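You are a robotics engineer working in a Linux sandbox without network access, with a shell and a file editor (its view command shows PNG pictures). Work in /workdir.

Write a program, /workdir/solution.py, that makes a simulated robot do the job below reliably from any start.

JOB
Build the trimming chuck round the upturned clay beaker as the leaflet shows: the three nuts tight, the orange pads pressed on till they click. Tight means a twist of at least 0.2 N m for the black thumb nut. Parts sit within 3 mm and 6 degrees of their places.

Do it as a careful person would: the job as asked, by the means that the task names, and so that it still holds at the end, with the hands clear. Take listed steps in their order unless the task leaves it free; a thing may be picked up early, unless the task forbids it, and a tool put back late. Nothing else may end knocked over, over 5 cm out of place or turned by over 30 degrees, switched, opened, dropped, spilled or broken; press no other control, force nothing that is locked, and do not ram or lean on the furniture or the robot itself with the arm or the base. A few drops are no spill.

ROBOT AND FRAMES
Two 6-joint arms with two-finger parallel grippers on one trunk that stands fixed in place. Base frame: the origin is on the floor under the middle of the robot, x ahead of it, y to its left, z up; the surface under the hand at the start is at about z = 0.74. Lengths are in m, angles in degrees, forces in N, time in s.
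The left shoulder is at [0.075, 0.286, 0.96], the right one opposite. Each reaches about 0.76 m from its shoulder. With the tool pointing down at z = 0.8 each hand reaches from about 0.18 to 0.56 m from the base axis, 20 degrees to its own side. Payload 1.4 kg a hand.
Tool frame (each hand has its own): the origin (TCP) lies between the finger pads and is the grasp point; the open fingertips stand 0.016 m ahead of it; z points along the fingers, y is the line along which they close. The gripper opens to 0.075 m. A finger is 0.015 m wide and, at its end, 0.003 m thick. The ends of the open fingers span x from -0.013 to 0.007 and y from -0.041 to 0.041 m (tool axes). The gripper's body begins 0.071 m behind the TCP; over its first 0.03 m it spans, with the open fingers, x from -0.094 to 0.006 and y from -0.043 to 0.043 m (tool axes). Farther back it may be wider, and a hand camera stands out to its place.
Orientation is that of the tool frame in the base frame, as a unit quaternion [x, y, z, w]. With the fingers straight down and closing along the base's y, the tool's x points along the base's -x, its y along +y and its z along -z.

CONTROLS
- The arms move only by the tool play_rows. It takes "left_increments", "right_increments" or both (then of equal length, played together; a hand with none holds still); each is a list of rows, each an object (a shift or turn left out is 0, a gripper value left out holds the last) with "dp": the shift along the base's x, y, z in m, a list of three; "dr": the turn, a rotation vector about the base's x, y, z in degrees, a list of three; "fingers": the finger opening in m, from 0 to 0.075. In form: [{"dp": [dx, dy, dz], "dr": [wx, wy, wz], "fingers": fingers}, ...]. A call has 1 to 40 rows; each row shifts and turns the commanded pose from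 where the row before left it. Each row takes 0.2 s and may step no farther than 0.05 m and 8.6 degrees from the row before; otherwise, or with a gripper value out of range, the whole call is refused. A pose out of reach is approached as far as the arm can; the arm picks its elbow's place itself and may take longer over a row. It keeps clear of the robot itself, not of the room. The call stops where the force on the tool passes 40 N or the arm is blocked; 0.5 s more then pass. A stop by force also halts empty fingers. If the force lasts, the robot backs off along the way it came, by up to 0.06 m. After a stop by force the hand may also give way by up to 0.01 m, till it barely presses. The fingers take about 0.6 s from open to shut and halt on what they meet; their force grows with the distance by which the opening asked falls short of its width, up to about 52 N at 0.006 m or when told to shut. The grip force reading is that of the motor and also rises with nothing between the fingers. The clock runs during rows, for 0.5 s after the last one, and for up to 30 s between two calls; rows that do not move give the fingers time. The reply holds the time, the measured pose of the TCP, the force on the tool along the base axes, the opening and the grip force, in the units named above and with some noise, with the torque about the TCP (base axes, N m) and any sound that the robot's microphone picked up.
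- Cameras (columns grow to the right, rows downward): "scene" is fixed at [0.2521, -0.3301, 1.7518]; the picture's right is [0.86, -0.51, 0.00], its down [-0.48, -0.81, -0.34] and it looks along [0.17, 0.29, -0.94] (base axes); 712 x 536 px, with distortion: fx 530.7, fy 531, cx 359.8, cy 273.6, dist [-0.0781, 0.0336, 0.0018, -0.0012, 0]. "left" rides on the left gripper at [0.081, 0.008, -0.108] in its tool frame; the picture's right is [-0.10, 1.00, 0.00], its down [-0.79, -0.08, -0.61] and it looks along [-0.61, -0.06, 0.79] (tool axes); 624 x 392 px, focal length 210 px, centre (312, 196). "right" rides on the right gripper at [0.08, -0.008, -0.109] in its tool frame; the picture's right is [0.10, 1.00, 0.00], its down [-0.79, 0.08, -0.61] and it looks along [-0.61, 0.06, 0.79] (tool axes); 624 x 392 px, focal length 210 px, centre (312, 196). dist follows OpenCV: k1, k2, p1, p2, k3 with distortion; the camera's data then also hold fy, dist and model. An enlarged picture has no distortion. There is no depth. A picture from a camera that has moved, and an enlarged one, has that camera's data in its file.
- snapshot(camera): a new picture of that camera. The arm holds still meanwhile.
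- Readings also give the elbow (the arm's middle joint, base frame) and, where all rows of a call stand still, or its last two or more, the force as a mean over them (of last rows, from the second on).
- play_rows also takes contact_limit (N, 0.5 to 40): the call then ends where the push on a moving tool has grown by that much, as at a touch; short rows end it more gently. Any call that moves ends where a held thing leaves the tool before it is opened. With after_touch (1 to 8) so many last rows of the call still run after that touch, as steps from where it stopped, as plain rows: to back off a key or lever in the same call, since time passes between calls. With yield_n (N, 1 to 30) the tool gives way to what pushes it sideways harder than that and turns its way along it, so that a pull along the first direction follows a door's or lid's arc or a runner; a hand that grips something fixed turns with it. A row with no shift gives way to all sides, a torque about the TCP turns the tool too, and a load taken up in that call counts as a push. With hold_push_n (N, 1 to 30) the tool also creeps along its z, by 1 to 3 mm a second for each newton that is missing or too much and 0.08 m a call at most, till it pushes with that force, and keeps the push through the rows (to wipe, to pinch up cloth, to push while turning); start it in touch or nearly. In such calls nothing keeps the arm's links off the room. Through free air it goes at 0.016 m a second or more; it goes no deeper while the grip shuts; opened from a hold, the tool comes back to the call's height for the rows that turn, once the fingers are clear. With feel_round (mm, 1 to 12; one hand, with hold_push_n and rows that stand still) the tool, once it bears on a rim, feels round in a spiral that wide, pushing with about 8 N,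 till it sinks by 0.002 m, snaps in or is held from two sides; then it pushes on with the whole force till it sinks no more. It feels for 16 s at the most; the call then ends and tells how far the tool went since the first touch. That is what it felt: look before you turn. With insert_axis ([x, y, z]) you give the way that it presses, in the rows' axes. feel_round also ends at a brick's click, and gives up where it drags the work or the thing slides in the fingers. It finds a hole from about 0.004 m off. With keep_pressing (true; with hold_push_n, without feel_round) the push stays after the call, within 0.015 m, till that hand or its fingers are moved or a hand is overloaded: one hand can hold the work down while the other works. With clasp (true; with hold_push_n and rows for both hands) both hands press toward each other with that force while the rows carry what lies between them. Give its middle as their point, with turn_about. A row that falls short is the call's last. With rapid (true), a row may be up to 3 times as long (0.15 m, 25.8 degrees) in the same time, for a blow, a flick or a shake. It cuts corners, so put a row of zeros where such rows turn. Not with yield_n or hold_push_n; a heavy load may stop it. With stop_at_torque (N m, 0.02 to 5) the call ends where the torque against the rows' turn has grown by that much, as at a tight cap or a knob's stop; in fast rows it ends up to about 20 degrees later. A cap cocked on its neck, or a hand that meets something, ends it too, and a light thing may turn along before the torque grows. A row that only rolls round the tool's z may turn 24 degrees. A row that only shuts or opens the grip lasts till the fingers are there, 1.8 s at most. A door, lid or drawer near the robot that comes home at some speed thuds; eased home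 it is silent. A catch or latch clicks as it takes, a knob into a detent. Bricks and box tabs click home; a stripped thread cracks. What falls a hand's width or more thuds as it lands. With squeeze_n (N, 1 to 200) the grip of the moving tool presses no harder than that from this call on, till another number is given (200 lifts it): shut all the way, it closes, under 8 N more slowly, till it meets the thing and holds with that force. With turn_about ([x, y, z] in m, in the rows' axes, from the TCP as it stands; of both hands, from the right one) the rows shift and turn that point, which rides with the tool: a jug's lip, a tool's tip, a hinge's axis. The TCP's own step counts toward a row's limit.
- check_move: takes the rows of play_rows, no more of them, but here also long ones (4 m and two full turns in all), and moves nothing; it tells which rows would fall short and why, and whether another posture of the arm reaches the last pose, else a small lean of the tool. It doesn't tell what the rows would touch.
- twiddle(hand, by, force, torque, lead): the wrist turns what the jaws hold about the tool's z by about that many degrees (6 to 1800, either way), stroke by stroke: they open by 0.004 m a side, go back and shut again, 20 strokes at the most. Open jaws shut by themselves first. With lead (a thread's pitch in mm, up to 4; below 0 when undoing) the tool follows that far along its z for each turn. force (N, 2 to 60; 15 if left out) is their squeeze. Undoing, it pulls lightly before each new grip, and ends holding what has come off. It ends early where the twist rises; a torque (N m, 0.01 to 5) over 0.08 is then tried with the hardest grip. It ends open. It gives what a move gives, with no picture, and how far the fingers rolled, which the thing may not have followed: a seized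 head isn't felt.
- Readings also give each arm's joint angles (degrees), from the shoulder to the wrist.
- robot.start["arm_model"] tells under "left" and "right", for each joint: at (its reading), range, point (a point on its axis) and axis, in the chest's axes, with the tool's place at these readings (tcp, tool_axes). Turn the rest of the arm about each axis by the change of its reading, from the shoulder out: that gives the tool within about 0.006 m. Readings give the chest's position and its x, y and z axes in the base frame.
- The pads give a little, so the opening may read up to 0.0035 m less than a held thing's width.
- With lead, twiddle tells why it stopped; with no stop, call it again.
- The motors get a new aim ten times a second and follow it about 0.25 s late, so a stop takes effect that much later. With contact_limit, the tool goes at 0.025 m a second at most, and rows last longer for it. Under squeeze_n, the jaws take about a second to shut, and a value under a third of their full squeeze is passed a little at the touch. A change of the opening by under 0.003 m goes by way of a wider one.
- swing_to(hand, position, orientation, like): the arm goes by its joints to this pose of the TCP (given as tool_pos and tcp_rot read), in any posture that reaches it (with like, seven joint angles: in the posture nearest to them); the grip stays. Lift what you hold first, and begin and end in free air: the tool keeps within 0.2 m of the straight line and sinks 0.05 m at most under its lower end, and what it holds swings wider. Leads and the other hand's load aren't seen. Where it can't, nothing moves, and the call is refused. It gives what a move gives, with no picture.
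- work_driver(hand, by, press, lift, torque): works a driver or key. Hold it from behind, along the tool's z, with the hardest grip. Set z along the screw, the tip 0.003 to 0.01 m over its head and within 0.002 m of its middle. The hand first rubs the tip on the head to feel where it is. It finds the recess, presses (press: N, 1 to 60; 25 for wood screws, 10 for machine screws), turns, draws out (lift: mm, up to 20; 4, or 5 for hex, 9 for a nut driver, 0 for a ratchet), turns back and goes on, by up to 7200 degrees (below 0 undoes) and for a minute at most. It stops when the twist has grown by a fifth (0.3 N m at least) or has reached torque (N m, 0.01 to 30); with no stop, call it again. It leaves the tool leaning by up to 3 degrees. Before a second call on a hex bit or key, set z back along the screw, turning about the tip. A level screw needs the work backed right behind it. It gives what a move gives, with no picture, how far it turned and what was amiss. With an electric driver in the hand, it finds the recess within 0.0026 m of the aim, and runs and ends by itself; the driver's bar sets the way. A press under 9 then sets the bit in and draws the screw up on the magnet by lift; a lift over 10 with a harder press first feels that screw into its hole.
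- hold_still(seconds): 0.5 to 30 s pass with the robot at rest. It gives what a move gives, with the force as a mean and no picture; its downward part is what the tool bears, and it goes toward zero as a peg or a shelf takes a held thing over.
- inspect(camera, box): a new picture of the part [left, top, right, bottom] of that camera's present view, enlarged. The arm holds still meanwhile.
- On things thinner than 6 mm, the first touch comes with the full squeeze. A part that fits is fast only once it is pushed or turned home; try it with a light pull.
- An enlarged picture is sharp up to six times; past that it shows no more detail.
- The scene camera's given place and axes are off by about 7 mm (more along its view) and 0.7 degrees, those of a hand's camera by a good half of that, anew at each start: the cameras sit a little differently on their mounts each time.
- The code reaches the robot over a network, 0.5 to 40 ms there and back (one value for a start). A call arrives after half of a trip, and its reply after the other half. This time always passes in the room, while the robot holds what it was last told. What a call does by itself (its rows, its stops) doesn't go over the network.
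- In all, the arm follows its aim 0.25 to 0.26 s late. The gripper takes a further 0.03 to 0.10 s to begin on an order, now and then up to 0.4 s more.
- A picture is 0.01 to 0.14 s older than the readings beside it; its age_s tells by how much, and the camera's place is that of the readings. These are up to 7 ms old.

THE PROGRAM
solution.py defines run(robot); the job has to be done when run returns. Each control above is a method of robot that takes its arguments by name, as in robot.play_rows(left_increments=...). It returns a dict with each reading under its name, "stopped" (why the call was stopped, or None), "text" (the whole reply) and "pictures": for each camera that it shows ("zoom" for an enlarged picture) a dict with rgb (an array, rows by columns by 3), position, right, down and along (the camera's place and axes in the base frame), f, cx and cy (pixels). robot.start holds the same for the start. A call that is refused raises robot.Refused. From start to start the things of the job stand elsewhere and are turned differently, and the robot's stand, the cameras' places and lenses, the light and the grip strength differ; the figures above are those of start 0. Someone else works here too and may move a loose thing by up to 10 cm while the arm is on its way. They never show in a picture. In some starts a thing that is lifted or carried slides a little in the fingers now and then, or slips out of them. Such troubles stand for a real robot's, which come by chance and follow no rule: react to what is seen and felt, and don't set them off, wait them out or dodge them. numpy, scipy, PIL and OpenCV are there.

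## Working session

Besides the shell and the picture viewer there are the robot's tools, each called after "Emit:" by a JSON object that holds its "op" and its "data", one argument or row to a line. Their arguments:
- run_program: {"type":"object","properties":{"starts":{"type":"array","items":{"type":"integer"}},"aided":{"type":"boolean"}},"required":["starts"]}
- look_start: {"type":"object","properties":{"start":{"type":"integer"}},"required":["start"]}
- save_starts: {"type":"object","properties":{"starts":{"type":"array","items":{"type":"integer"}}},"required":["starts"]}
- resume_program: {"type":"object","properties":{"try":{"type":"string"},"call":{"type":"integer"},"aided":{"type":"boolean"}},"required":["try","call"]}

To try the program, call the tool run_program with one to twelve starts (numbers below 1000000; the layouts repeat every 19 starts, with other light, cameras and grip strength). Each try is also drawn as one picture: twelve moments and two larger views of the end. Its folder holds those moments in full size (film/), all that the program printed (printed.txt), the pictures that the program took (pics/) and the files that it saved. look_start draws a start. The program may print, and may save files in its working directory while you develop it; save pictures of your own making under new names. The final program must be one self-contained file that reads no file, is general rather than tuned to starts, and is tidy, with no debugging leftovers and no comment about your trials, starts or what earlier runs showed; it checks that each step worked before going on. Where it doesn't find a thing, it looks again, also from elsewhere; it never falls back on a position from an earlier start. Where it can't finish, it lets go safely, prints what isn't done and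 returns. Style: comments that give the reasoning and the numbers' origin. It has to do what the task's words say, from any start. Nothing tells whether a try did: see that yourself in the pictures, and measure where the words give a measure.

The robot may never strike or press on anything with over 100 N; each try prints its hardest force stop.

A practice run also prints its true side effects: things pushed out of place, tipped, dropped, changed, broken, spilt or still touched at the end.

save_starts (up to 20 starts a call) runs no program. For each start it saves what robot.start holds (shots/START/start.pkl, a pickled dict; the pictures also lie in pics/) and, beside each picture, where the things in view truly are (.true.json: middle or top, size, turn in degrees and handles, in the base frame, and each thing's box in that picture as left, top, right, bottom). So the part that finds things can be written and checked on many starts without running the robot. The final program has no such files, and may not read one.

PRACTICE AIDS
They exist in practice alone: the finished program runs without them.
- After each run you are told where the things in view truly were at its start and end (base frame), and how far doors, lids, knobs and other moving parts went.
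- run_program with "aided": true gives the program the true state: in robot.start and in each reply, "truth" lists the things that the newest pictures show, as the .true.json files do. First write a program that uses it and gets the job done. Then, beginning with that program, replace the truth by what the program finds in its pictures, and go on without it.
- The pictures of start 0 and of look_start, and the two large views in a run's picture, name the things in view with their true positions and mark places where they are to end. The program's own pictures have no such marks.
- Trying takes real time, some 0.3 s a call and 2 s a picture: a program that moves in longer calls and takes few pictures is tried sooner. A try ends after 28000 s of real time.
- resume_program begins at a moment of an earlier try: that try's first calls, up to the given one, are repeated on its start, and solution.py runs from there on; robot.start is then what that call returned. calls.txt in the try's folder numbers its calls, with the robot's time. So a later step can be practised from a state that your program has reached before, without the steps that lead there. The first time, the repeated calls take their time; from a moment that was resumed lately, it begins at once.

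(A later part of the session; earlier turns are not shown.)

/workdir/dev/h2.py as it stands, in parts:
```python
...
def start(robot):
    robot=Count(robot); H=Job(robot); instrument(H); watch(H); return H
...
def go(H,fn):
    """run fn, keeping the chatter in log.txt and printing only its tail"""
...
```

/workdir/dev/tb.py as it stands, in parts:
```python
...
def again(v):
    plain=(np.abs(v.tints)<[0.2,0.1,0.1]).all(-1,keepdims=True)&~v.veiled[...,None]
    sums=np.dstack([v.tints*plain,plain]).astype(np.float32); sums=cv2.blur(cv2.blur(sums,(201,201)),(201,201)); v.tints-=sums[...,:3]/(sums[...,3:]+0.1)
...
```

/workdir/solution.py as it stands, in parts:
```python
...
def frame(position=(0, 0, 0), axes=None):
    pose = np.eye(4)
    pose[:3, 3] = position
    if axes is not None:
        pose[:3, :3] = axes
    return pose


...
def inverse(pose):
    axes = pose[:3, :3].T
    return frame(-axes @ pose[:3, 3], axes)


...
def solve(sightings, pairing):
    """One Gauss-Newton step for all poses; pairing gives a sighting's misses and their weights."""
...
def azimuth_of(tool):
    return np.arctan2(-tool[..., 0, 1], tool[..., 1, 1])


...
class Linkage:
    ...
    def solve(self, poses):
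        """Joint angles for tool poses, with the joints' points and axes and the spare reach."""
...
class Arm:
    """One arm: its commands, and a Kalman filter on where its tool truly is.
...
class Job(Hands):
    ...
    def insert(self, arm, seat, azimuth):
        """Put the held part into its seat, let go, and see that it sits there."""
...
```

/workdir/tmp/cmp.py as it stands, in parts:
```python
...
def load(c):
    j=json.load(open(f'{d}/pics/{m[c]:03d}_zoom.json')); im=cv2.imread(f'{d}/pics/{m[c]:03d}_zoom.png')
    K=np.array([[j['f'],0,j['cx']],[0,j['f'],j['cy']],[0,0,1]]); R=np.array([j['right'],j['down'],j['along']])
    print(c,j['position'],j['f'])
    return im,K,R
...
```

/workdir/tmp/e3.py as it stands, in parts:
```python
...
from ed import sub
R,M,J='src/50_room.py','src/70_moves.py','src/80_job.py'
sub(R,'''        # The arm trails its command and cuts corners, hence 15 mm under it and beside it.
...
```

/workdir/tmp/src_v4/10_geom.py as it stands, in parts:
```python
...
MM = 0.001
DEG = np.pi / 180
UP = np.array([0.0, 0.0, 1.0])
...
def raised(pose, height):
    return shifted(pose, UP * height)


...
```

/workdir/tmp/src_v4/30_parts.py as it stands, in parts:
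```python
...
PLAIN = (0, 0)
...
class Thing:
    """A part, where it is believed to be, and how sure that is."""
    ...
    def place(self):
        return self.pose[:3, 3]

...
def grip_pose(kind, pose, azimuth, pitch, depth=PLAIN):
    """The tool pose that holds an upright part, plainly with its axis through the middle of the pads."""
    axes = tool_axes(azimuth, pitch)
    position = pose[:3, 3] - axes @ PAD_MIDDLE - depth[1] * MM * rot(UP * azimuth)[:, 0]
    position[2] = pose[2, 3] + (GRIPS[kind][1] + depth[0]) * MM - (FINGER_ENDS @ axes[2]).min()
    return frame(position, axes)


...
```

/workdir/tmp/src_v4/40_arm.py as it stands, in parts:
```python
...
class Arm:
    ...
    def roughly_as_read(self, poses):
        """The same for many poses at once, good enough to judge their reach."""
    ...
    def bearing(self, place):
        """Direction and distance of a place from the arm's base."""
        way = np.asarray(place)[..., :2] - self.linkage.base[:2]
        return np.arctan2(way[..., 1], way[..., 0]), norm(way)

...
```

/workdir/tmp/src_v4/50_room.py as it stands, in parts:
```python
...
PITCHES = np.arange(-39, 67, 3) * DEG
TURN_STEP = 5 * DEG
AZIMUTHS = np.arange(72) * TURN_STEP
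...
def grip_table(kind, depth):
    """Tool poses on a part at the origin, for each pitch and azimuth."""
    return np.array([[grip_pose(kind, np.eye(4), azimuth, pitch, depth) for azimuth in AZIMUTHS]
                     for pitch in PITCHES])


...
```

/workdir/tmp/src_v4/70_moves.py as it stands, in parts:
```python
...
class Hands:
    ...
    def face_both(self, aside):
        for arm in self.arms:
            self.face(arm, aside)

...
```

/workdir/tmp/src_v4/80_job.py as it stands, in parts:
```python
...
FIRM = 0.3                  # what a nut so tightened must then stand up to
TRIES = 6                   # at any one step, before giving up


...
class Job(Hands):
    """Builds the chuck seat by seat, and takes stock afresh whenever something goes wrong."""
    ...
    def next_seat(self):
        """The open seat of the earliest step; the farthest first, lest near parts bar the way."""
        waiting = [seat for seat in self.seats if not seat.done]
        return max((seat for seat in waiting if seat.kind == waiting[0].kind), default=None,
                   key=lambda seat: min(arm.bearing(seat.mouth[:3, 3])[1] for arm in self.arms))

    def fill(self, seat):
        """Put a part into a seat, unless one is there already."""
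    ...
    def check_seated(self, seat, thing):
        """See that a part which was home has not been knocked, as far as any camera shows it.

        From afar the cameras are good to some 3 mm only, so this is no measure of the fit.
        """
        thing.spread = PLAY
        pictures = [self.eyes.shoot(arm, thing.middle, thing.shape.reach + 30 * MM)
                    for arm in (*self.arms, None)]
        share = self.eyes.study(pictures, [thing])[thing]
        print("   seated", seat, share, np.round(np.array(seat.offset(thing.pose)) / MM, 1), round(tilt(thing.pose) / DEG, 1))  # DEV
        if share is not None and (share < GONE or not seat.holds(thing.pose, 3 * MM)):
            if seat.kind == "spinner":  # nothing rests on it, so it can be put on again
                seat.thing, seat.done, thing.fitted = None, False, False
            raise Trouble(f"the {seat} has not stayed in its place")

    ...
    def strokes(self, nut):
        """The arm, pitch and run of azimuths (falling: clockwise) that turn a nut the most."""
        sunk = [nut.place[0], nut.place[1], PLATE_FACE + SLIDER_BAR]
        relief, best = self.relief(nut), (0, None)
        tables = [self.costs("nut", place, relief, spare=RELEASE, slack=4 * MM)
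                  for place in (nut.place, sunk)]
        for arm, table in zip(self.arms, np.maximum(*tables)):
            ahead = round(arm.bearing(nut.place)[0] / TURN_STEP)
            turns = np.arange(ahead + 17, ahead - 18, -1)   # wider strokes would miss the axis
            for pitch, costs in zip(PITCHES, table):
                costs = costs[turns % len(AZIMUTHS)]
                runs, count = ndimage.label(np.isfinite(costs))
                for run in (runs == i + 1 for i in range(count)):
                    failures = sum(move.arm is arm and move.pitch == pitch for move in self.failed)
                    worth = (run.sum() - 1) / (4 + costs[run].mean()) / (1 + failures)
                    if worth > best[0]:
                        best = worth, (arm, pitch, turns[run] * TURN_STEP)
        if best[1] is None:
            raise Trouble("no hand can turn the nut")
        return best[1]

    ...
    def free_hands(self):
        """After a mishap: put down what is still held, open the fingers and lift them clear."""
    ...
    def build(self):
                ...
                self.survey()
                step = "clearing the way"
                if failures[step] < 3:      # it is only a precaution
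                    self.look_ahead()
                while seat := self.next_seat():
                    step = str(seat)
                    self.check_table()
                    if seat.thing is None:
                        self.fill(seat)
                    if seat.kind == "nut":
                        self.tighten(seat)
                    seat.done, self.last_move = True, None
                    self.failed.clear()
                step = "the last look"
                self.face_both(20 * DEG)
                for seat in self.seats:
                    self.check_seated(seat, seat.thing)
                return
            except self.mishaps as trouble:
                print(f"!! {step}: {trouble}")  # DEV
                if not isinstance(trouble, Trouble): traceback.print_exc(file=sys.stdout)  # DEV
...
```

```bash
cd /workdir; cat > tmp/sp416.py <<'E'
import glob,json,os,sys,pickle,types
import numpy as np
sys.path.insert(0,'/workdir')
import solution as S
st=pickle.load(open('shots/416/start.pkl','rb'))
R=types.SimpleNamespace(start=st)
arm=S.Arm(R,'right')
print(arm.linkage.base,arm.linkage.links,arm.linkage.shoulder, np.round(arm.linkage.limits/S.DEG))
P='runs/062_start416/pics/'
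fs=sorted(glob.glob(P+'*_zoom.png'),key=lambda f:int(os.path.basename(f).split('_')[0]))
L=[l.split() for l in open('runs/062_start416/calls.txt')]
I=[(int(l[0]),l[1]) for l in L if l[3] in('inspect','snapshot')]
M={c:(f,t) for (c,t),f in zip(I,fs)}
for c in [261,266,269,275,280,283,285,287,342,344,399,401,403,405,418,432,445,592,598,616,621,624,632,637,640,642,644,647,715]:
    f,t=M[c]; j=json.load(open(f[:-4]+'.json'))
    cam=S.frame(j['position'],np.array([j['right'],j['down'],j['along']]).T)
    tool=cam@S.inverse(arm.given_mount)
    a,_,_,sp=arm.linkage.solve(tool)
    print(c,t,np.round(tool[:3,3],3),'pitch',round(np.degrees(np.arctan2(-tool[2,0],-tool[2,2]))),'az',round(np.degrees(S.azimuth_of(tool))),'spare',round(sp*1000,1),np.round(np.degrees(a)))
E
python tmp/sp416.py; grep -l -r "force" runs/05*/log.txt 2>/dev/null | head; grep -h -B3 -A1 "!! note.*orce" runs/0[45]*/log.txt | cut -c1-220 | head -70
```

```text
[ 0.0599 -0.3     0.    ] [0.26397623 0.2521635  0.07399085] [0.02002622 0.9599    ] [[-148.  173.]
 [ -88.  118.]
 [   2.  175.]
 [ -88.   88.]
 [   2.  178.]
 [-118.  118.]]
261 305.6 [ 0.662 -0.066  0.85 ] pitch 47 az 20 spare 27.0 [21. 62. 51. 21. 91.  1.]
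266 309.9 [ 0.663 -0.068  0.836] pitch 47 az 19 spare 29.9 [21. 62. 53. 18. 91.  2.]
269 311.1 [ 0.664 -0.07   0.834] pitch 47 az 19 spare 30.6 [21. 62. 53. 17. 92.  2.]
275 316.7 [ 0.666 -0.069  0.827] pitch 48 az 19 spare 32.1 [21. 63. 54. 15. 92.  1.]
280 320.5 [ 0.667 -0.069  0.851] pitch 48 az 19 spare 28.9 [21. 61. 52. 18. 92.  1.]
283 328.3 [ 0.663 -0.061  0.866] pitch 52 az -20 spare 6.9 [ 28.  70.  33.  36. 124.  37.]
285 332.6 [ 0.668 -0.059  0.844] pitch 52 az -21 spare 4.7 [ 28.  74.  29.  35. 124.  37.]
287 334.0 [ 0.668 -0.058  0.826] pitch 51 az -21 spare 4.5 [ 28.  76.  29.  34. 124.  37.]
342 413.2 [ 0.661 -0.064  0.869] pitch 49 az -15 spare 8.7 [ 27.  68.  35.  36. 118.  32.]
344 418.2 [ 0.666 -0.061  0.844] pitch 48 az -15 spare 5.2 [ 27.  73.  30.  36. 118.  32.]
399 492.1 [ 0.666 -0.065  0.867] pitch 46 az -5 spare 7.9 [ 25.  68.  34.  35. 109.  23.]
401 494.4 [ 0.67  -0.062  0.844] pitch 46 az -5 spare 6.9 [ 25.  71.  33.  33. 110.  23.]
403 495.8 [ 0.671 -0.06   0.83 ] pitch 47 az -5 spare 7.2 [ 25.  73.  33.  31. 110.  23.]
405 500.1 [ 0.67  -0.07   0.831] pitch 47 az 49 spare 12.4 [ 17.  70.  39.  28.  70. -25.]
418 529.0 [ 0.667 -0.07   0.827] pitch 46 az 49 spare 14.1 [ 17.  69.  41.  28.  69. -25.]
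432 558.6 [ 0.67  -0.069  0.83 ] pitch 47 az 49 spare 12.9 [ 17.  69.  39.  28.  69. -25.]
445 586.8 [ 0.669 -0.07   0.829] pitch 46 az 49 spare 11.8 [ 17.  70.  38.  29.  69. -25.]
592 909.3 [ 0.671 -0.07   0.825] pitch 47 az 50 spare 11.0 [ 17.  71.  38.  29.  69. -26.]
598 915.0 [ 0.67  -0.069  0.845] pitch 47 az 50 spare 10.7 [ 17.  69.  37.  31.  69. -26.]
616 946.5 [ 0.668 -0.23   0.85 ] pitch 38 az 5 spare 26.2 [ 7. 60. 50. 32. 91.  1.]
621 951.4 [ 0.666 -0.232  0.836] pitch 38 az 5 spare 30.4 [ 7. 60. 53. 29. 91.  1.]
624 952.6 [ 0.668 -0.233  0.837] pitch 38 az 5 spare 30.0 [ 6. 60. 53. 29. 91.  2.]
632 965.6 [ 0.669 -0.232  0.827] pitch 39 az 4 spare 31.9 [ 7. 60. 54. 27. 92.  2.]
637 969.4 [ 0.671 -0.23   0.849] pitch 39 az 4 spare 26.1 [ 7. 60. 50. 31. 92.  2.]
640 977.3 [ 0.672 -0.222  0.863] pitch 47 az -45 spare 7.8 [ 14.  68.  34.  47. 127.  50.]
642 978.9 [ 0.674 -0.222  0.842] pitch 48 az -46 spare 8.9 [ 14.  69.  35.  44. 128.  51.]
644 980.4 [ 0.672 -0.222  0.823] pitch 47 az -46 spare 11.5 [ 14.  70.  38.  41. 128.  51.]
647 986.6 [ 0.672 -0.237  0.828] pitch 48 az 59 spare 15.0 [ -1.  68.  41.  39.  52. -52.]
715 1073.1 [ 0.669 -0.223  0.86 ] pitch 50 az -45 spare 18.4 [ 15.  63.  44.  38. 130.  49.]
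runs/056_start321/log.txt
runs/058_start321/log.txt
[319] look {'nut': 0.86} rd[-4.78 -2.92  0.58  0.01  0.21 -0.19] nutd[ 0.73  0.43  0.08  0.39 -0.09 -0.01]
[321] look {'nut': 0.86} rd[-2.85 -1.2  -1.21  0.06  0.   -0.03] nutd[ 1.14 -0.2  -0.28  0.08 -0.6  -0.  ]
[323] look {'nut': 0.82} rd[-2.18 -0.5   0.43 -0.06  0.01 -0.06] nutd[ 0.67 -0.12 -0.18 -0.1  -0.08  0.  ]
!! note stopped in row 6 (right hand): the force on the tool passed its limit at 40 N (the readings are from after the stop); the commanded pose is now the measured one
!! nut 1: the right arm was stopped on its way
--
[1150] look {'pad': 0.95} rd[ 0.26 -0.08 -0.27 -0.05 -0.03 -0.02] padd[-1.52  0.48  0.02  0.01  0.01  1.91]
[1152] look {'pad': 0.98} rd[ 0.12 -0.35 -0.   -0.02  0.01 -0.09] padd[-0.49  1.37  0.    0.   -0.    5.69]
[1156] look {'pad': 0.96} rd[0. 0. 0. 0. 0. 0.] padd[ 1.24  0.34 22.48 -1.99 -2.37  0.09]
!! note stopped in row 32 (right hand): the force on the tool passed its limit at 40 N (the readings are from after the stop); the commanded pose is now the measured one
!! pad 3: the right arm was stopped on its way
!! note stopped in row 7 (right hand): the force on the tool passed its limit at 40 N (the readings are from after the stop); the commanded pose is now the measured one
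[1163] look {'pad': 0.95} rd[0. 0. 0. 0. 0. 0.] padd[-206.62 -100.72   11.06    1.81    0.98    7.6 ]
--
!! lost right 0.688 0.859 [-10.5  -2.   -2.6]
[667] look {'plate': 0.86} ld[-0.53 -0.2   1.33 -0.1  -0.15 -0.24] rd[-10.55  -1.96  -2.57  -0.24   0.04  -0.54]
[669] look {'pad': 0.84} ld[ 0.22  0.41  0.12 -0.04  0.05 -0.01] rd[-0.09 -0.13 -0.06 -0.02  0.05  0.28] padd[ 165.73 -153.17  103.52    0.18   -0.39   14.72]
!! note stopped in row 3 (right hand): the force on the tool passed its limit at 40 N (the readings are from after the stop); the commanded pose is now the measured one
!! pad 1: the right arm was stopped on its way
!! note stopped in row 4 (right hand): the force on the tool passed its limit at 40 N (the readings are from after the stop); the commanded pose is now the measured one
[677] look {'pad': 0.77} rd[0. 0. 0. 0. 0. 0.] padd[-234.61  112.27  -91.26    0.39   -2.94  -11.06]
--
!! slip pad 0.19 0.908284023668639
[860] look {'pad': 0.91} rd[0. 0. 0. 0. 0. 0.] padd[0. 0. 0. 0. 0. 0.]
[860] look {'pad': 0.91} rd[0. 0. 0. 0. 0. 0.] padd[-217.35  126.36 -131.52    0.77  -18.36   38.12]
!! note stopped in row 2 (right hand): the force on the tool passed its limit at 42 N (the readings are from after the stop); the commanded pose is now the measured one
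  find[scene] rack [(0.91, 0.467, -0.287)]
```

```bash
cd /workdir; for d in runs/062_start41* runs/060_start310 runs/059_start329; do echo $d $(stat -c '%y' $d/solution.py | cut -c12-19) $(stat -c '%y' $d/pics/000_scene.png | cut -c12-19) $(stat -c '%y' $d/film.png | cut -c12-19); done; grep -h "^strokes" runs/05[678]*/log.txt | sort | uniq -c | sort -k4 -n | awk '{printf "%s|", $0}' | sed -E 's/ +/ /g'; echo; ls runs/05[68]_start321/*.pkl /workdir/*.pkl dev/*.pkl 2>/dev/null | head -30; grep -n "def save\|def load" -A14 dev/h.py dev/lib.py | head -60
```

```text
runs/062_start410 13:43:42 00:00:00 00:00:00
runs/062_start411 13:43:07 00:00:00 00:00:00
runs/062_start412 13:43:25 00:00:00 00:00:00
runs/062_start413 13:43:06 00:00:00 00:00:00
runs/062_start414 13:43:24 00:00:00 00:00:00
runs/062_start415 13:43:25 00:00:00 00:00:00
runs/062_start416 13:43:08 00:00:00 00:00:00
runs/062_start417 13:43:06 00:00:00 00:00:00
runs/062_start418 13:43:25 00:00:00 00:00:00
runs/060_start310 12:15:56 00:00:00
runs/059_start329 12:12:50 00:00:00
 1 strokes left 12 [ 95. -75.]| 1 strokes right 12 [ 90. -80.]| 2 strokes right 12 [115. -55.]| 5 strokes right 12 [ 95. -75.]| 5 strokes right 12 [100. -70.]| 1 strokes right 15 [120. -50.]| 1 strokes left 18 [100. -70.]| 1 strokes right 18 [115. -55.]| 1 strokes left 21 [ 80. -90.]| 1 strokes right 30 [110. -50.]| 1 strokes right 36 [105. -45.]| 1 strokes right 39 [ 80. -40.]| 1 strokes right 39 [ 85. -50.]| 1 strokes right 39 [ 95. -35.]| 1 strokes right 42 [ 45. -65.]| 1 strokes right 45 [ 55. -15.]| 1 strokes right 45 [ 70. -35.]| 1 strokes right 45 [ 80. -50.]| 1 strokes right 45 [ 85. -40.]| 1 strokes right 45 [ 90. -35.]| 1 strokes right 48 [ 50. -15.]| 1 strokes right 48 [ 60. -20.]| 1 strokes right 48 [ 60. -25.]| 1 strokes right 48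 [ 60. -30.]| 1 strokes right 48 [ 60. -50.]| 1 strokes right 48 [ 75. -45.]| 2 strokes right 48 [ 55. -35.]|
dev/h.py:40:def save(H,name):
dev/h.py-41-    mis=H.__dict__.pop('mishaps',None); r=H.robot; st=H.eyes.__dict__.pop('study',None); last=H.eyes.__dict__.pop('last',None)
dev/h.py-42-    class P(pickle.Pickler):
dev/h.py-43-        def persistent_id(s,o): return 'robot' if o is r else None
dev/h.py-44-    P(open(f'/workdir/tmp/{name}.pkl','wb')).dump((H,r.n)); H.eyes.study=st; H.eyes.last=last; H.mishaps=mis; print('SAVED',name,'at call',r.n)
dev/h.py:45:def load(robot,name):
dev/h.py-46-    robot=Count(robot)
dev/h.py-47-    class U(pickle.Unpickler):
dev/h.py-48-        def persistent_load(s,i): return robot
dev/h.py-49-    H,robot.n=U(open(f'/workdir/tmp/{name}.pkl','rb')).load(); instrument(H)
dev/h.py-50-    for t in H.things: t.shape=SHAPES[t.kind]
dev/h.py-51-    for k,v in dict(dropped=[],last_move=None,failed=[]).items(): H.__dict__.setdefault(k,v)
dev/h.py-52-    for a in H.arms: a.outward=1 if a.side=='left' else -1
dev/h.py-53-    H.eyes.__dict__.setdefault('mirages',[]); H.mishaps=Trouble,robot.Refused,ValueError,cv2.error
dev/h.py-54-    return H
dev/h.py-55-def rep(arm,tag,text=''):
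dev/h.py-56-    print(f'[{arm.robot.n}]',tag,'lag',show6(gap(arm.reading,arm.command)),'F',arm.force,'T',arm.torque,'w',arm.opening,extra(text))
--
dev/lib.py:4:def loadpic(path):
dev/lib.py-5-    d=json.load(open(path.replace('.png','.json'))); d['rgb']=cv2.imread(path)[...,::-1]; return Picture(d)
dev/lib.py-6-def draw(sightings,scale=1,img=None):
dev/lib.py-7-    p=sightings[0].picture
dev/lib.py-8-    im=cv2.resize(p.rgb[...,::-1],None,fx=scale,fy=scale,interpolation=cv2.INTER_CUBIC) if img is None else img
dev/lib.py-9-    for s in sightings:
dev/lib.py-10-        s.search(4)
dev/lib.py-11-        if not s.count: continue
dev/lib.py-12-        miss,tr=s.misses(1.0)
dev/lib.py-13-        for q,m,t in zip(s.pixels,miss,tr):
dev/lib.py-14-            c=(0,255,0) if abs(m)<1.5 and t>0.02 else (255,0,255)
dev/lib.py-15-            x,y=((q+0.5)*scale-0.5).round().astype(int)
dev/lib.py-16-            im[y:y+1+(scale>1),x:x+1+(scale>1)]=c
dev/lib.py-17-    return im
dev/lib.py-18-def tile(ims,cols,path):stat: cannot statx 'runs/060_start310/pics/000_scene.png': No such file or directory
stat: cannot statx 'runs/059_start329/pics/000_scene.png': No such file or directory
```

```bash
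cd /workdir; python - <<'E'
p='src/80_job.py'; s=open(p).read()
def sub(a,b):
    global s
    assert s.count(a)==1,a
    s=s.replace(a,b)
sub('''TRIES = 6                   # at any one step, before giving up
''','''# An elbow with 5 mm of reach to spare stands only 35 mm off the straight line, so a newton metre of
# its friction reads as 30 N at the tool. This much to spare keeps it well under the 40 N stop.
BENT = 14 * MM
TRIES = 6                   # at any one step, before giving up
''')
sub('''            if seat.kind == "spinner":  # nothing rests on it, so it can be put on again
                seat.thing, seat.done, thing.fitted = None, False, False
''','''            # Nothing rests on the spinner or on a nut that is still loose, so they can be put on again.
            if seat.kind == "spinner" or (seat.kind == "nut" and not seat.done):
                seat.thing, seat.done, thing.fitted = None, False, False
''')
sub('''        """The arm, pitch and run of azimuths (falling: clockwise) that turn a nut the most."""
''','''        """The arm, pitch and run of azimuths (falling: clockwise) that turn a nut the most.

        A run that straightens the arm has to be three times as good as any that leaves it bent.
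        """
''')
sub('''        for arm, table in zip(self.arms, np.maximum(*tables)):
            ahead = round(arm.bearing(nut.place)[0] / TURN_STEP)
            turns = np.arange(ahead + 17, ahead - 18, -1)   # wider strokes would miss the axis
            for pitch, costs in zip(PITCHES, table):
                costs = costs[turns % len(AZIMUTHS)]
                runs, count = ndimage.label(np.isfinite(costs))
                for run in (runs == i + 1 for i in range(count)):
                    failures = sum(move.arm is arm and move.pitch == pitch for move in self.failed)
                    worth = (run.sum() - 1) / (4 + costs[run].mean()) / (1 + failures)
''','''        tools = [frame(nut.place + rise * UP) @ grip_table("nut", PLAIN) for rise in (0, 25 * MM)]
        for arm, table in zip(self.arms, np.maximum(*tables)):
            ahead = round(arm.bearing(nut.place)[0] / TURN_STEP)
            turns = np.arange(ahead + 17, ahead - 18, -1)   # wider strokes would miss the axis
            spare = arm.linkage.solve(arm.roughly_as_read(tools))[3].min(0)
            options = [(1, *option) for option in zip(PITCHES, np.where(spare > BENT, table, np.inf))]
            options += [(1 / 3, *option) for option in zip(PITCHES, table)]
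            for weight, pitch, costs in options:
                costs = costs[turns % len(AZIMUTHS)]
                runs, count = ndimage.label(np.isfinite(costs))
                for run in (runs == i + 1 for i in range(count)):
                    failures = sum(move.arm is arm and move.pitch == pitch for move in self.failed)
                    worth = weight * (run.sum() - 1) / (4 + costs[run].mean()) / (1 + failures)
''')
sub('''                        self.fill(seat)
                    if seat.kind == "nut":
''','''                        self.fill(seat)
                    else:       # the mishap may have knocked a loose nut off its stud
                        self.check_seated(seat, seat.thing)
                    if seat.kind == "nut":
''')
open(p,'w').write(s)
E
python dev/build.py tmp/solution_v5.py; sed -n 1,39p dev/h.py; sed -n 1,3p dev/lib.py; ls tmp/s_05[678]*pkl | awk -F_ '{print $2"_"$3}' | uniq -c | tr '\n' ' '
```

```text
tmp/solution_v5.py 2833 lines
undefined []
"""dev harness: builds state from truth, logs overlays"""
import sys,os,time; sys.path.insert(0,'/workdir/dev')
from lib import *
KIND={'chuck plate':'plate','centre pin':'pin','centring cone':'cone','leather-hard beaker':'beaker','trimming spinner':'spinner','chuck slider':'slider','chuck rod':'rod','black thumb nut':'nut','chuck pad':'pad'}
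def from_truth(t):
    k=KIND[t['name']]; x,y,_=t['centre']; yaw=t['yaw']*DEG
    if k=='plate':
        th=Thing(k,upright(x,y,PLATE_FACE,yaw+90*DEG)); th.fitted=True; return th
    p=upright(x,y,t['foot_top_z'][0],yaw)
    if k=='slider': p=p@frame((-0.0228,0,0))
    return Thing(k,p,STANDING)
class Count:
    def __init__(s,r,n=0): s._r=r; s.n=n; s.start=r.start; s.Refused=r.Refused; s.last=None; s.truth=None; s.t=0
    def __getattr__(s,k):
        f=getattr(s._r,k)
        def g(**a):
            s.n+=1; r=f(**a); s.last=r; s.t=r.get('time_s',s.t)
            if 'truth' in r: s.truth=r['truth']
            return r
        return g
def overlay(eyes,name):
    ims=[draw(list(g.values())) for g in eyes.last[0] if g]
    if ims: tile(ims,2,name+'.jpg')
def extra(text): return [l for l in text.split('\n') if l and not l.startswith(('left_','right_','chest','time_s','truth')) and 'joints allow' not in l]
KEEP=True
def devhands(robot,start,cls=None):
    robot=Count(robot); H=(cls or Hands)(robot)
    H.things+=[from_truth(t) for t in json.load(open(f'/workdir/shots/{start}/pics/000_scene.true.json'))['things'] if t['name'] in KIND]
    instrument(H); return H
def instrument(H):
    robot=H.robot
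    study=H.eyes.study
    def st(P,wanted,*a,**k):
        old=[a_.pose for a_ in H.arms]; ot=[t.pose for t in wanted]; sh=study(P,wanted,*a,**k)
        print(f'[{robot.n}] look',{k.kind:v and round(v,2) for k,v in sh.items()},*[f'{a_.side[0]}d{show6(gap(a_.pose,o))}' for a_,o in zip(H.arms,old) if any(p.arm is a_ for p in P)],*[f'{t.kind}d{show6(gap(t.pose,o))}' for t,o in zip(wanted,ot) if t.kind!='plate'])
        overlay(H.eyes,'L%04d'%robot.n)
        if KEEP: pickle.dump([[(s.picture.rgb,s.picture.f,s.picture.centre,s.camera.pose,t.kind,id(t),s.thing.pose,[([c.points for c in b[0]],b[1],b[2]) for b in s.blockers()]) for t,s in g.items()] for g in H.eyes.last[0]],open('K%04d.pkl'%robot.n,'wb'))
        return sh
    H.eyes.study=st
import glob,pickle,json,sys,traceback
for _f in sorted(glob.glob('/workdir/src/*.py')): exec(compile(open(_f).read(),_f,'exec'))
np.set_printoptions(precision=2,suppress=True,linewidth=170)
     23 056_start310      16 056_start312      17 056_start314      21 056_start315      16 056_start316      17 056_start317      16 056_start318      16 056_start319      17 056_start320      18 056_start321      16 056_start322      19 056_start329      19 058_start310      16 058_start315      19 058_start321      17 058_start323      17 058_start324      17 058_start325      17 058_start326      23 058_start329 
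```

```bash
cd /workdir; cat > tmp/ts.py <<'E'
import sys,types,io,contextlib; sys.path.insert(0,'/workdir/dev')
from h import *
import h
from concurrent.futures import ProcessPoolExecutor
def one(f):
    R=types.SimpleNamespace(start=None,Refused=RuntimeError)
    H=load(R,os.path.basename(f)[:-4])
    seat=Job.next_seat(H)
    if seat is None or seat.kind!='nut': return None
    nut=Thing('nut',raised(seat.goal,7*MM)); nut.fitted=True; H.things.append(nut)
    out=f'{os.path.basename(f)[2:-4]} {np.round(nut.place[:2],3)}'
    G=Job.strokes.__globals__
    for b in (-1,14*MM):
        G['BENT']=b
        arm,pitch,az=H.strokes(nut)
        sp=arm.linkage.solve(arm.roughly_as_read([grip_pose('nut',nut.pose,a,pitch) for a in az]))[3]
        out+=f' | {arm.side} p{round(pitch/DEG)} {np.round(az[[0,-1]]/DEG)} span {round(np.ptp(az)/DEG)} min {sp.min()*1000:.1f}'
    return out
if __name__=='__main__':
    fs=sorted(glob.glob('tmp/s_058*pkl')+glob.glob('tmp/s_056_start31[246789]*pkl')+glob.glob('tmp/s_056_start32[02]*pkl'))
    with ProcessPoolExecutor(4) as ex:
        for r in ex.map(one,fs):
            if r and 'span 170 min' not in r.split('|')[2]: print(r)
E
time python tmp/ts.py
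```

```text
056_start312_247 [ 0.58 -0.14] | right p39 [ 85. -50.] span 135 min 11.1 | right p48 [ 85. -50.] span 135 min 20.7
056_start316_254 [ 0.67 -0.12] | right p48 [ 50. -15.] span 65 min 11.5 | right p48 [ 45. -10.] span 55 min 18.9
056_start316_471 [ 0.54 -0.03] | right p39 [ 95. -35.] span 130 min 11.9 | right p45 [ 95. -35.] span 130 min 20.2
056_start317_447 [ 0.66 -0.12] | right p48 [ 60. -25.] span 85 min 10.0 | right p48 [ 55. -20.] span 75 min 19.6
056_start317_628 [ 0.52 -0.04] | right p36 [105. -45.] span 150 min 11.9 | right p33 [100. -40.] span 140 min 19.3
056_start318_236 [ 0.62 -0.13] | right p45 [ 70. -35.] span 105 min 14.1 | right p48 [ 70. -35.] span 105 min 20.8
056_start318_399 [ 0.48 -0.05] | right p18 [115. -55.] span 170 min 16.7 | right p24 [115. -50.] span 165 min 19.9
056_start319_241 [ 0.6 -0.1] | right p48 [ 85. -45.] span 130 min 11.2 | right p45 [ 80. -40.] span 120 min 20.9
056_start320_361 [ 0.63 -0.19] | right p48 [ 75. -45.] span 120 min 17.8 | right p48 [ 70. -45.] span 115 min 24.3
056_start320_511 [ 0.64 -0.35] | right p42 [ 45. -65.] span 110 min 14.5 | right p39 [ 45. -60.] span 105 min 20.9
056_start322_296 [ 0.68 -0.12] | right p48 [ 60. -30.] span 90 min 11.4 | right p48 [ 60. -25.] span 85 min 18.6
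056_start322_466 [ 0.54 -0.05] | right p30 [110. -50.] span 160 min 11.5 | right p33 [105. -45.] span 150 min 21.4
058_start310_781 [ 0.66 -0.21] | right p48 [ 55. -35.] span 90 min 10.5 | right p48 [ 50. -30.] span 80 min 20.8
058_start310_824 [ 0.56 -0.08] | right p48 [ 90. -35.] span 125 min 13.1 | right p45 [ 85. -35.] span 120 min 18.4
058_start315_337 [ 0.6  -0.17] | right p45 [ 80. -50.] span 130 min 13.8 | right p48 [ 75. -50.] span 125 min 20.1
058_start321_265 [ 0.66 -0.08] | right p48 [ 60. -20.] span 80 min 12.9 | right p48 [ 55. -15.] span 70 min 21.7
058_start321_301 [ 0.66 -0.24] | right p48 [ 60. -50.] span 110 min 15.7 | right p48 [ 60. -45.] span 105 min 22.0
058_start323_210 [ 0.61 -0.11] | right p48 [ 80. -45.] span 125 min 15.3 | right p48 [ 80. -40.] span 120 min 23.0
058_start324_421 [ 0.66 -0.09] | right p48 [ 65. -25.] span 90 min 10.3 | right p48 [ 60. -20.] span 80 min 20.3
058_start324_458 [ 0.53 -0.01] | right p36 [105. -45.] span 150 min 12.0 | right p33 [100. -40.] span 140 min 19.5
058_start325_699 [ 0.66 -0.12] | right p48 [ 55. -20.] span 75 min 14.1 | right p48 [ 50. -15.] span 65 min 22.4
058_start325_736 [ 0.51 -0.05] | right p33 [105. -45.] span 150 min 12.4 | right p33 [100. -40.] span 140 min 21.4
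058_start326_359 [ 0.66 -0.11] | right p48 [ 50. -15.] span 65 min 10.7 | right p48 [ 45. -10.] span 55 min 17.9
058_start326_401 [ 0.52 -0.04] | right p42 [100. -40.] span 140 min 11.8 | right p39 [ 95. -35.] span 130 min 20.7
058_start329_552 [ 0.67 -0.18] | right p48 [ 55. -35.] span 90 min 10.8 | right p48 [ 50. -30.] span 80 min 21.1
058_start329_586 [ 0.58 -0.05] | right p45 [ 85. -40.] span 125 min 11.3 | right p48 [ 85. -35.] span 120 min 20.0
real	0m17.180s
user	0m26.248s
sys	0m5.760s
```

```bash
cd /workdir; cat > solution.py <<'E'
import sys,glob; sys.path.insert(0,'/workdir/dev')
from h2 import *
def run(robot):
    H=load(robot,'s_058_start323_210')
    def f():
        seat=H.next_seat()
        nut=Thing('nut',raised(seat.goal,7*MM)); nut.fitted=True; H.things.append(nut); seat.thing=nut
        H.face_both(0.0)
        try: H.check_seated(seat,nut); print('!! phantom passed')
        except Trouble as t: print('!! phantom caught:',t,seat.thing,nut.fitted)
        H.things.remove(nut); seat.thing=None
        H.fill(seat); H.free_hands(); H.face_both(0.0)
        H.check_seated(seat,seat.thing); print('!! real nut passed')
    go(H,f)
    print(''.join(l for l in open('log.txt') if 'seated' in l))
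E
```

```text
(no output)
```

Emit:
{"op": "resume_program", "data": {
  "try": "058_start323",
  "call": 210
}}

```text
start 323: the program ran to its end; ended at 310 s after 48 calls; force stops 0; side effects: none; picture: runs/064_start323/film.png
truly, at the start (base frame, m): chuck plate middle [0.513, -0.115, 0.77], turned -90.0 degrees; centre pin middle [0.598, -0.263, 0.763], turned 0.0 degrees; centring cone middle [0.519, -0.387, 0.752], turned 78.0 degrees; leather-hard beaker middle [0.29, -0.29, 0.792], turned 79.0 degrees; trimming spinner middle [0.656, -0.302, 0.749], turned 128.0 degrees; chuck slider middle [0.682, -0.15, 0.751], turned -37.0 degrees; chuck rod middle [0.421, -0.349, 0.781], turned -86.0 degrees; chuck slider middle [0.544, 0.112, 0.751], turned -133.0 degrees; chuck rod middle [0.424, -0.393, 0.781], turned -86.0 degrees; chuck slider middle [0.379, 0.211, 0.751], turned 5.0 degrees; chuck rod middle [0.427, -0.437, 0.781], turned -86.0 degrees; black thumb nut middle [0.467, 0.051, 0.747], turned 68.0 degrees; chuck pad middle [0.562, 0.186, 0.749], turned -111.0 degrees; black thumb nut middle [0.645, 0.127, 0.747], turned -64.0 degrees; chuck pad middle [0.276, -0.056, 0.749], turned -100.0 degrees; black thumb nut middle [0.367, -0.05, 0.747], turned 24.0 degrees
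truly, at the end (base frame, m): chuck plate middle [0.513, -0.115, 0.77], turned -90.0 degrees; centre pin middle [0.598, -0.263, 0.763], turned 0.0 degrees; centring cone middle [0.519, -0.387, 0.752], turned 78.0 degrees; leather-hard beaker middle [0.29, -0.29, 0.792], turned 79.0 degrees; trimming spinner middle [0.656, -0.302, 0.749], turned 128.0 degrees; chuck slider middle [0.477, -0.178, 0.787], turned -120.0 degrees; chuck rod middle [0.421, -0.349, 0.781], turned -86.0 degrees; chuck slider middle [0.477, -0.053, 0.787], turned 120.0 degrees; chuck rod middle [0.424, -0.393, 0.781], turned -86.0 degrees; chuck slider middle [0.586, -0.115, 0.787], turned 0.0 degrees; chuck rod middle [0.427, -0.437, 0.781], turned -86.0 degrees; black thumb nut middle [0.605, -0.115, 0.801], turned 48.0 degrees; chuck pad middle [0.562, 0.186, 0.749], turned -111.0 degrees; black thumb nut middle [0.645, 0.127, 0.747], turned -64.0 degrees; chuck pad middle [0.276, -0.056, 0.749], turned -100.0 degrees; black thumb nut middle [0.367, -0.05, 0.747], turned 24.0 degrees
!! phantom caught: the nut 1 has not stayed in its place None False
!! real nut passed
   seated nut 1 0.9059233449477352 [0.2 6.5] 0.8
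!! real nut passed

   seated nut 1 0.15331010452961671 [0. 7.] 0.0
   seated nut 1 0.9059233449477352 [0.2 6.5] 0.8
```

```bash
cd /workdir; cp tmp/solution_v5.py solution.py; diff tmp/solution_v4.py solution.py
```

```text
2367a2368,2370
> # An elbow with 5 mm of reach to spare stands only 35 mm off the straight line, so a newton metre of
> # its friction reads as 30 N at the tool. This much to spare keeps it well under the 40 N stop.
> BENT = 14 * MM
2629c2632,2633
<             if seat.kind == "spinner":  # nothing rests on it, so it can be put on again
---
>             # Nothing rests on the spinner or on a nut that is still loose, so they can be put on again.
>             if seat.kind == "spinner" or (seat.kind == "nut" and not seat.done):
2691c2695,2698
<         """The arm, pitch and run of azimuths (falling: clockwise) that turn a nut the most."""
---
>         """The arm, pitch and run of azimuths (falling: clockwise) that turn a nut the most.
> 
>         A run that straightens the arm has to be three times as good as any that leaves it bent.
>         """
2695a2703
>         tools = [frame(nut.place + rise * UP) @ grip_table("nut", PLAIN) for rise in (0, 25 * MM)]
2699c2707,2710
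<             for pitch, costs in zip(PITCHES, table):
---
>             spare = arm.linkage.solve(arm.roughly_as_read(tools))[3].min(0)
>             options = [(1, *option) for option in zip(PITCHES, np.where(spare > BENT, table, np.inf))]
>             options += [(1 / 3, *option) for option in zip(PITCHES, table)]
>             for weight, pitch, costs in options:
2704c2715
<                     worth = (run.sum() - 1) / (4 + costs[run].mean()) / (1 + failures)
---
>                     worth = weight * (run.sum() - 1) / (4 + costs[run].mean()) / (1 + failures)
2790a2802,2803
>                     else:       # the mishap may have knocked a loose nut off its stud
>                         self.check_seated(seat, seat.thing)
```

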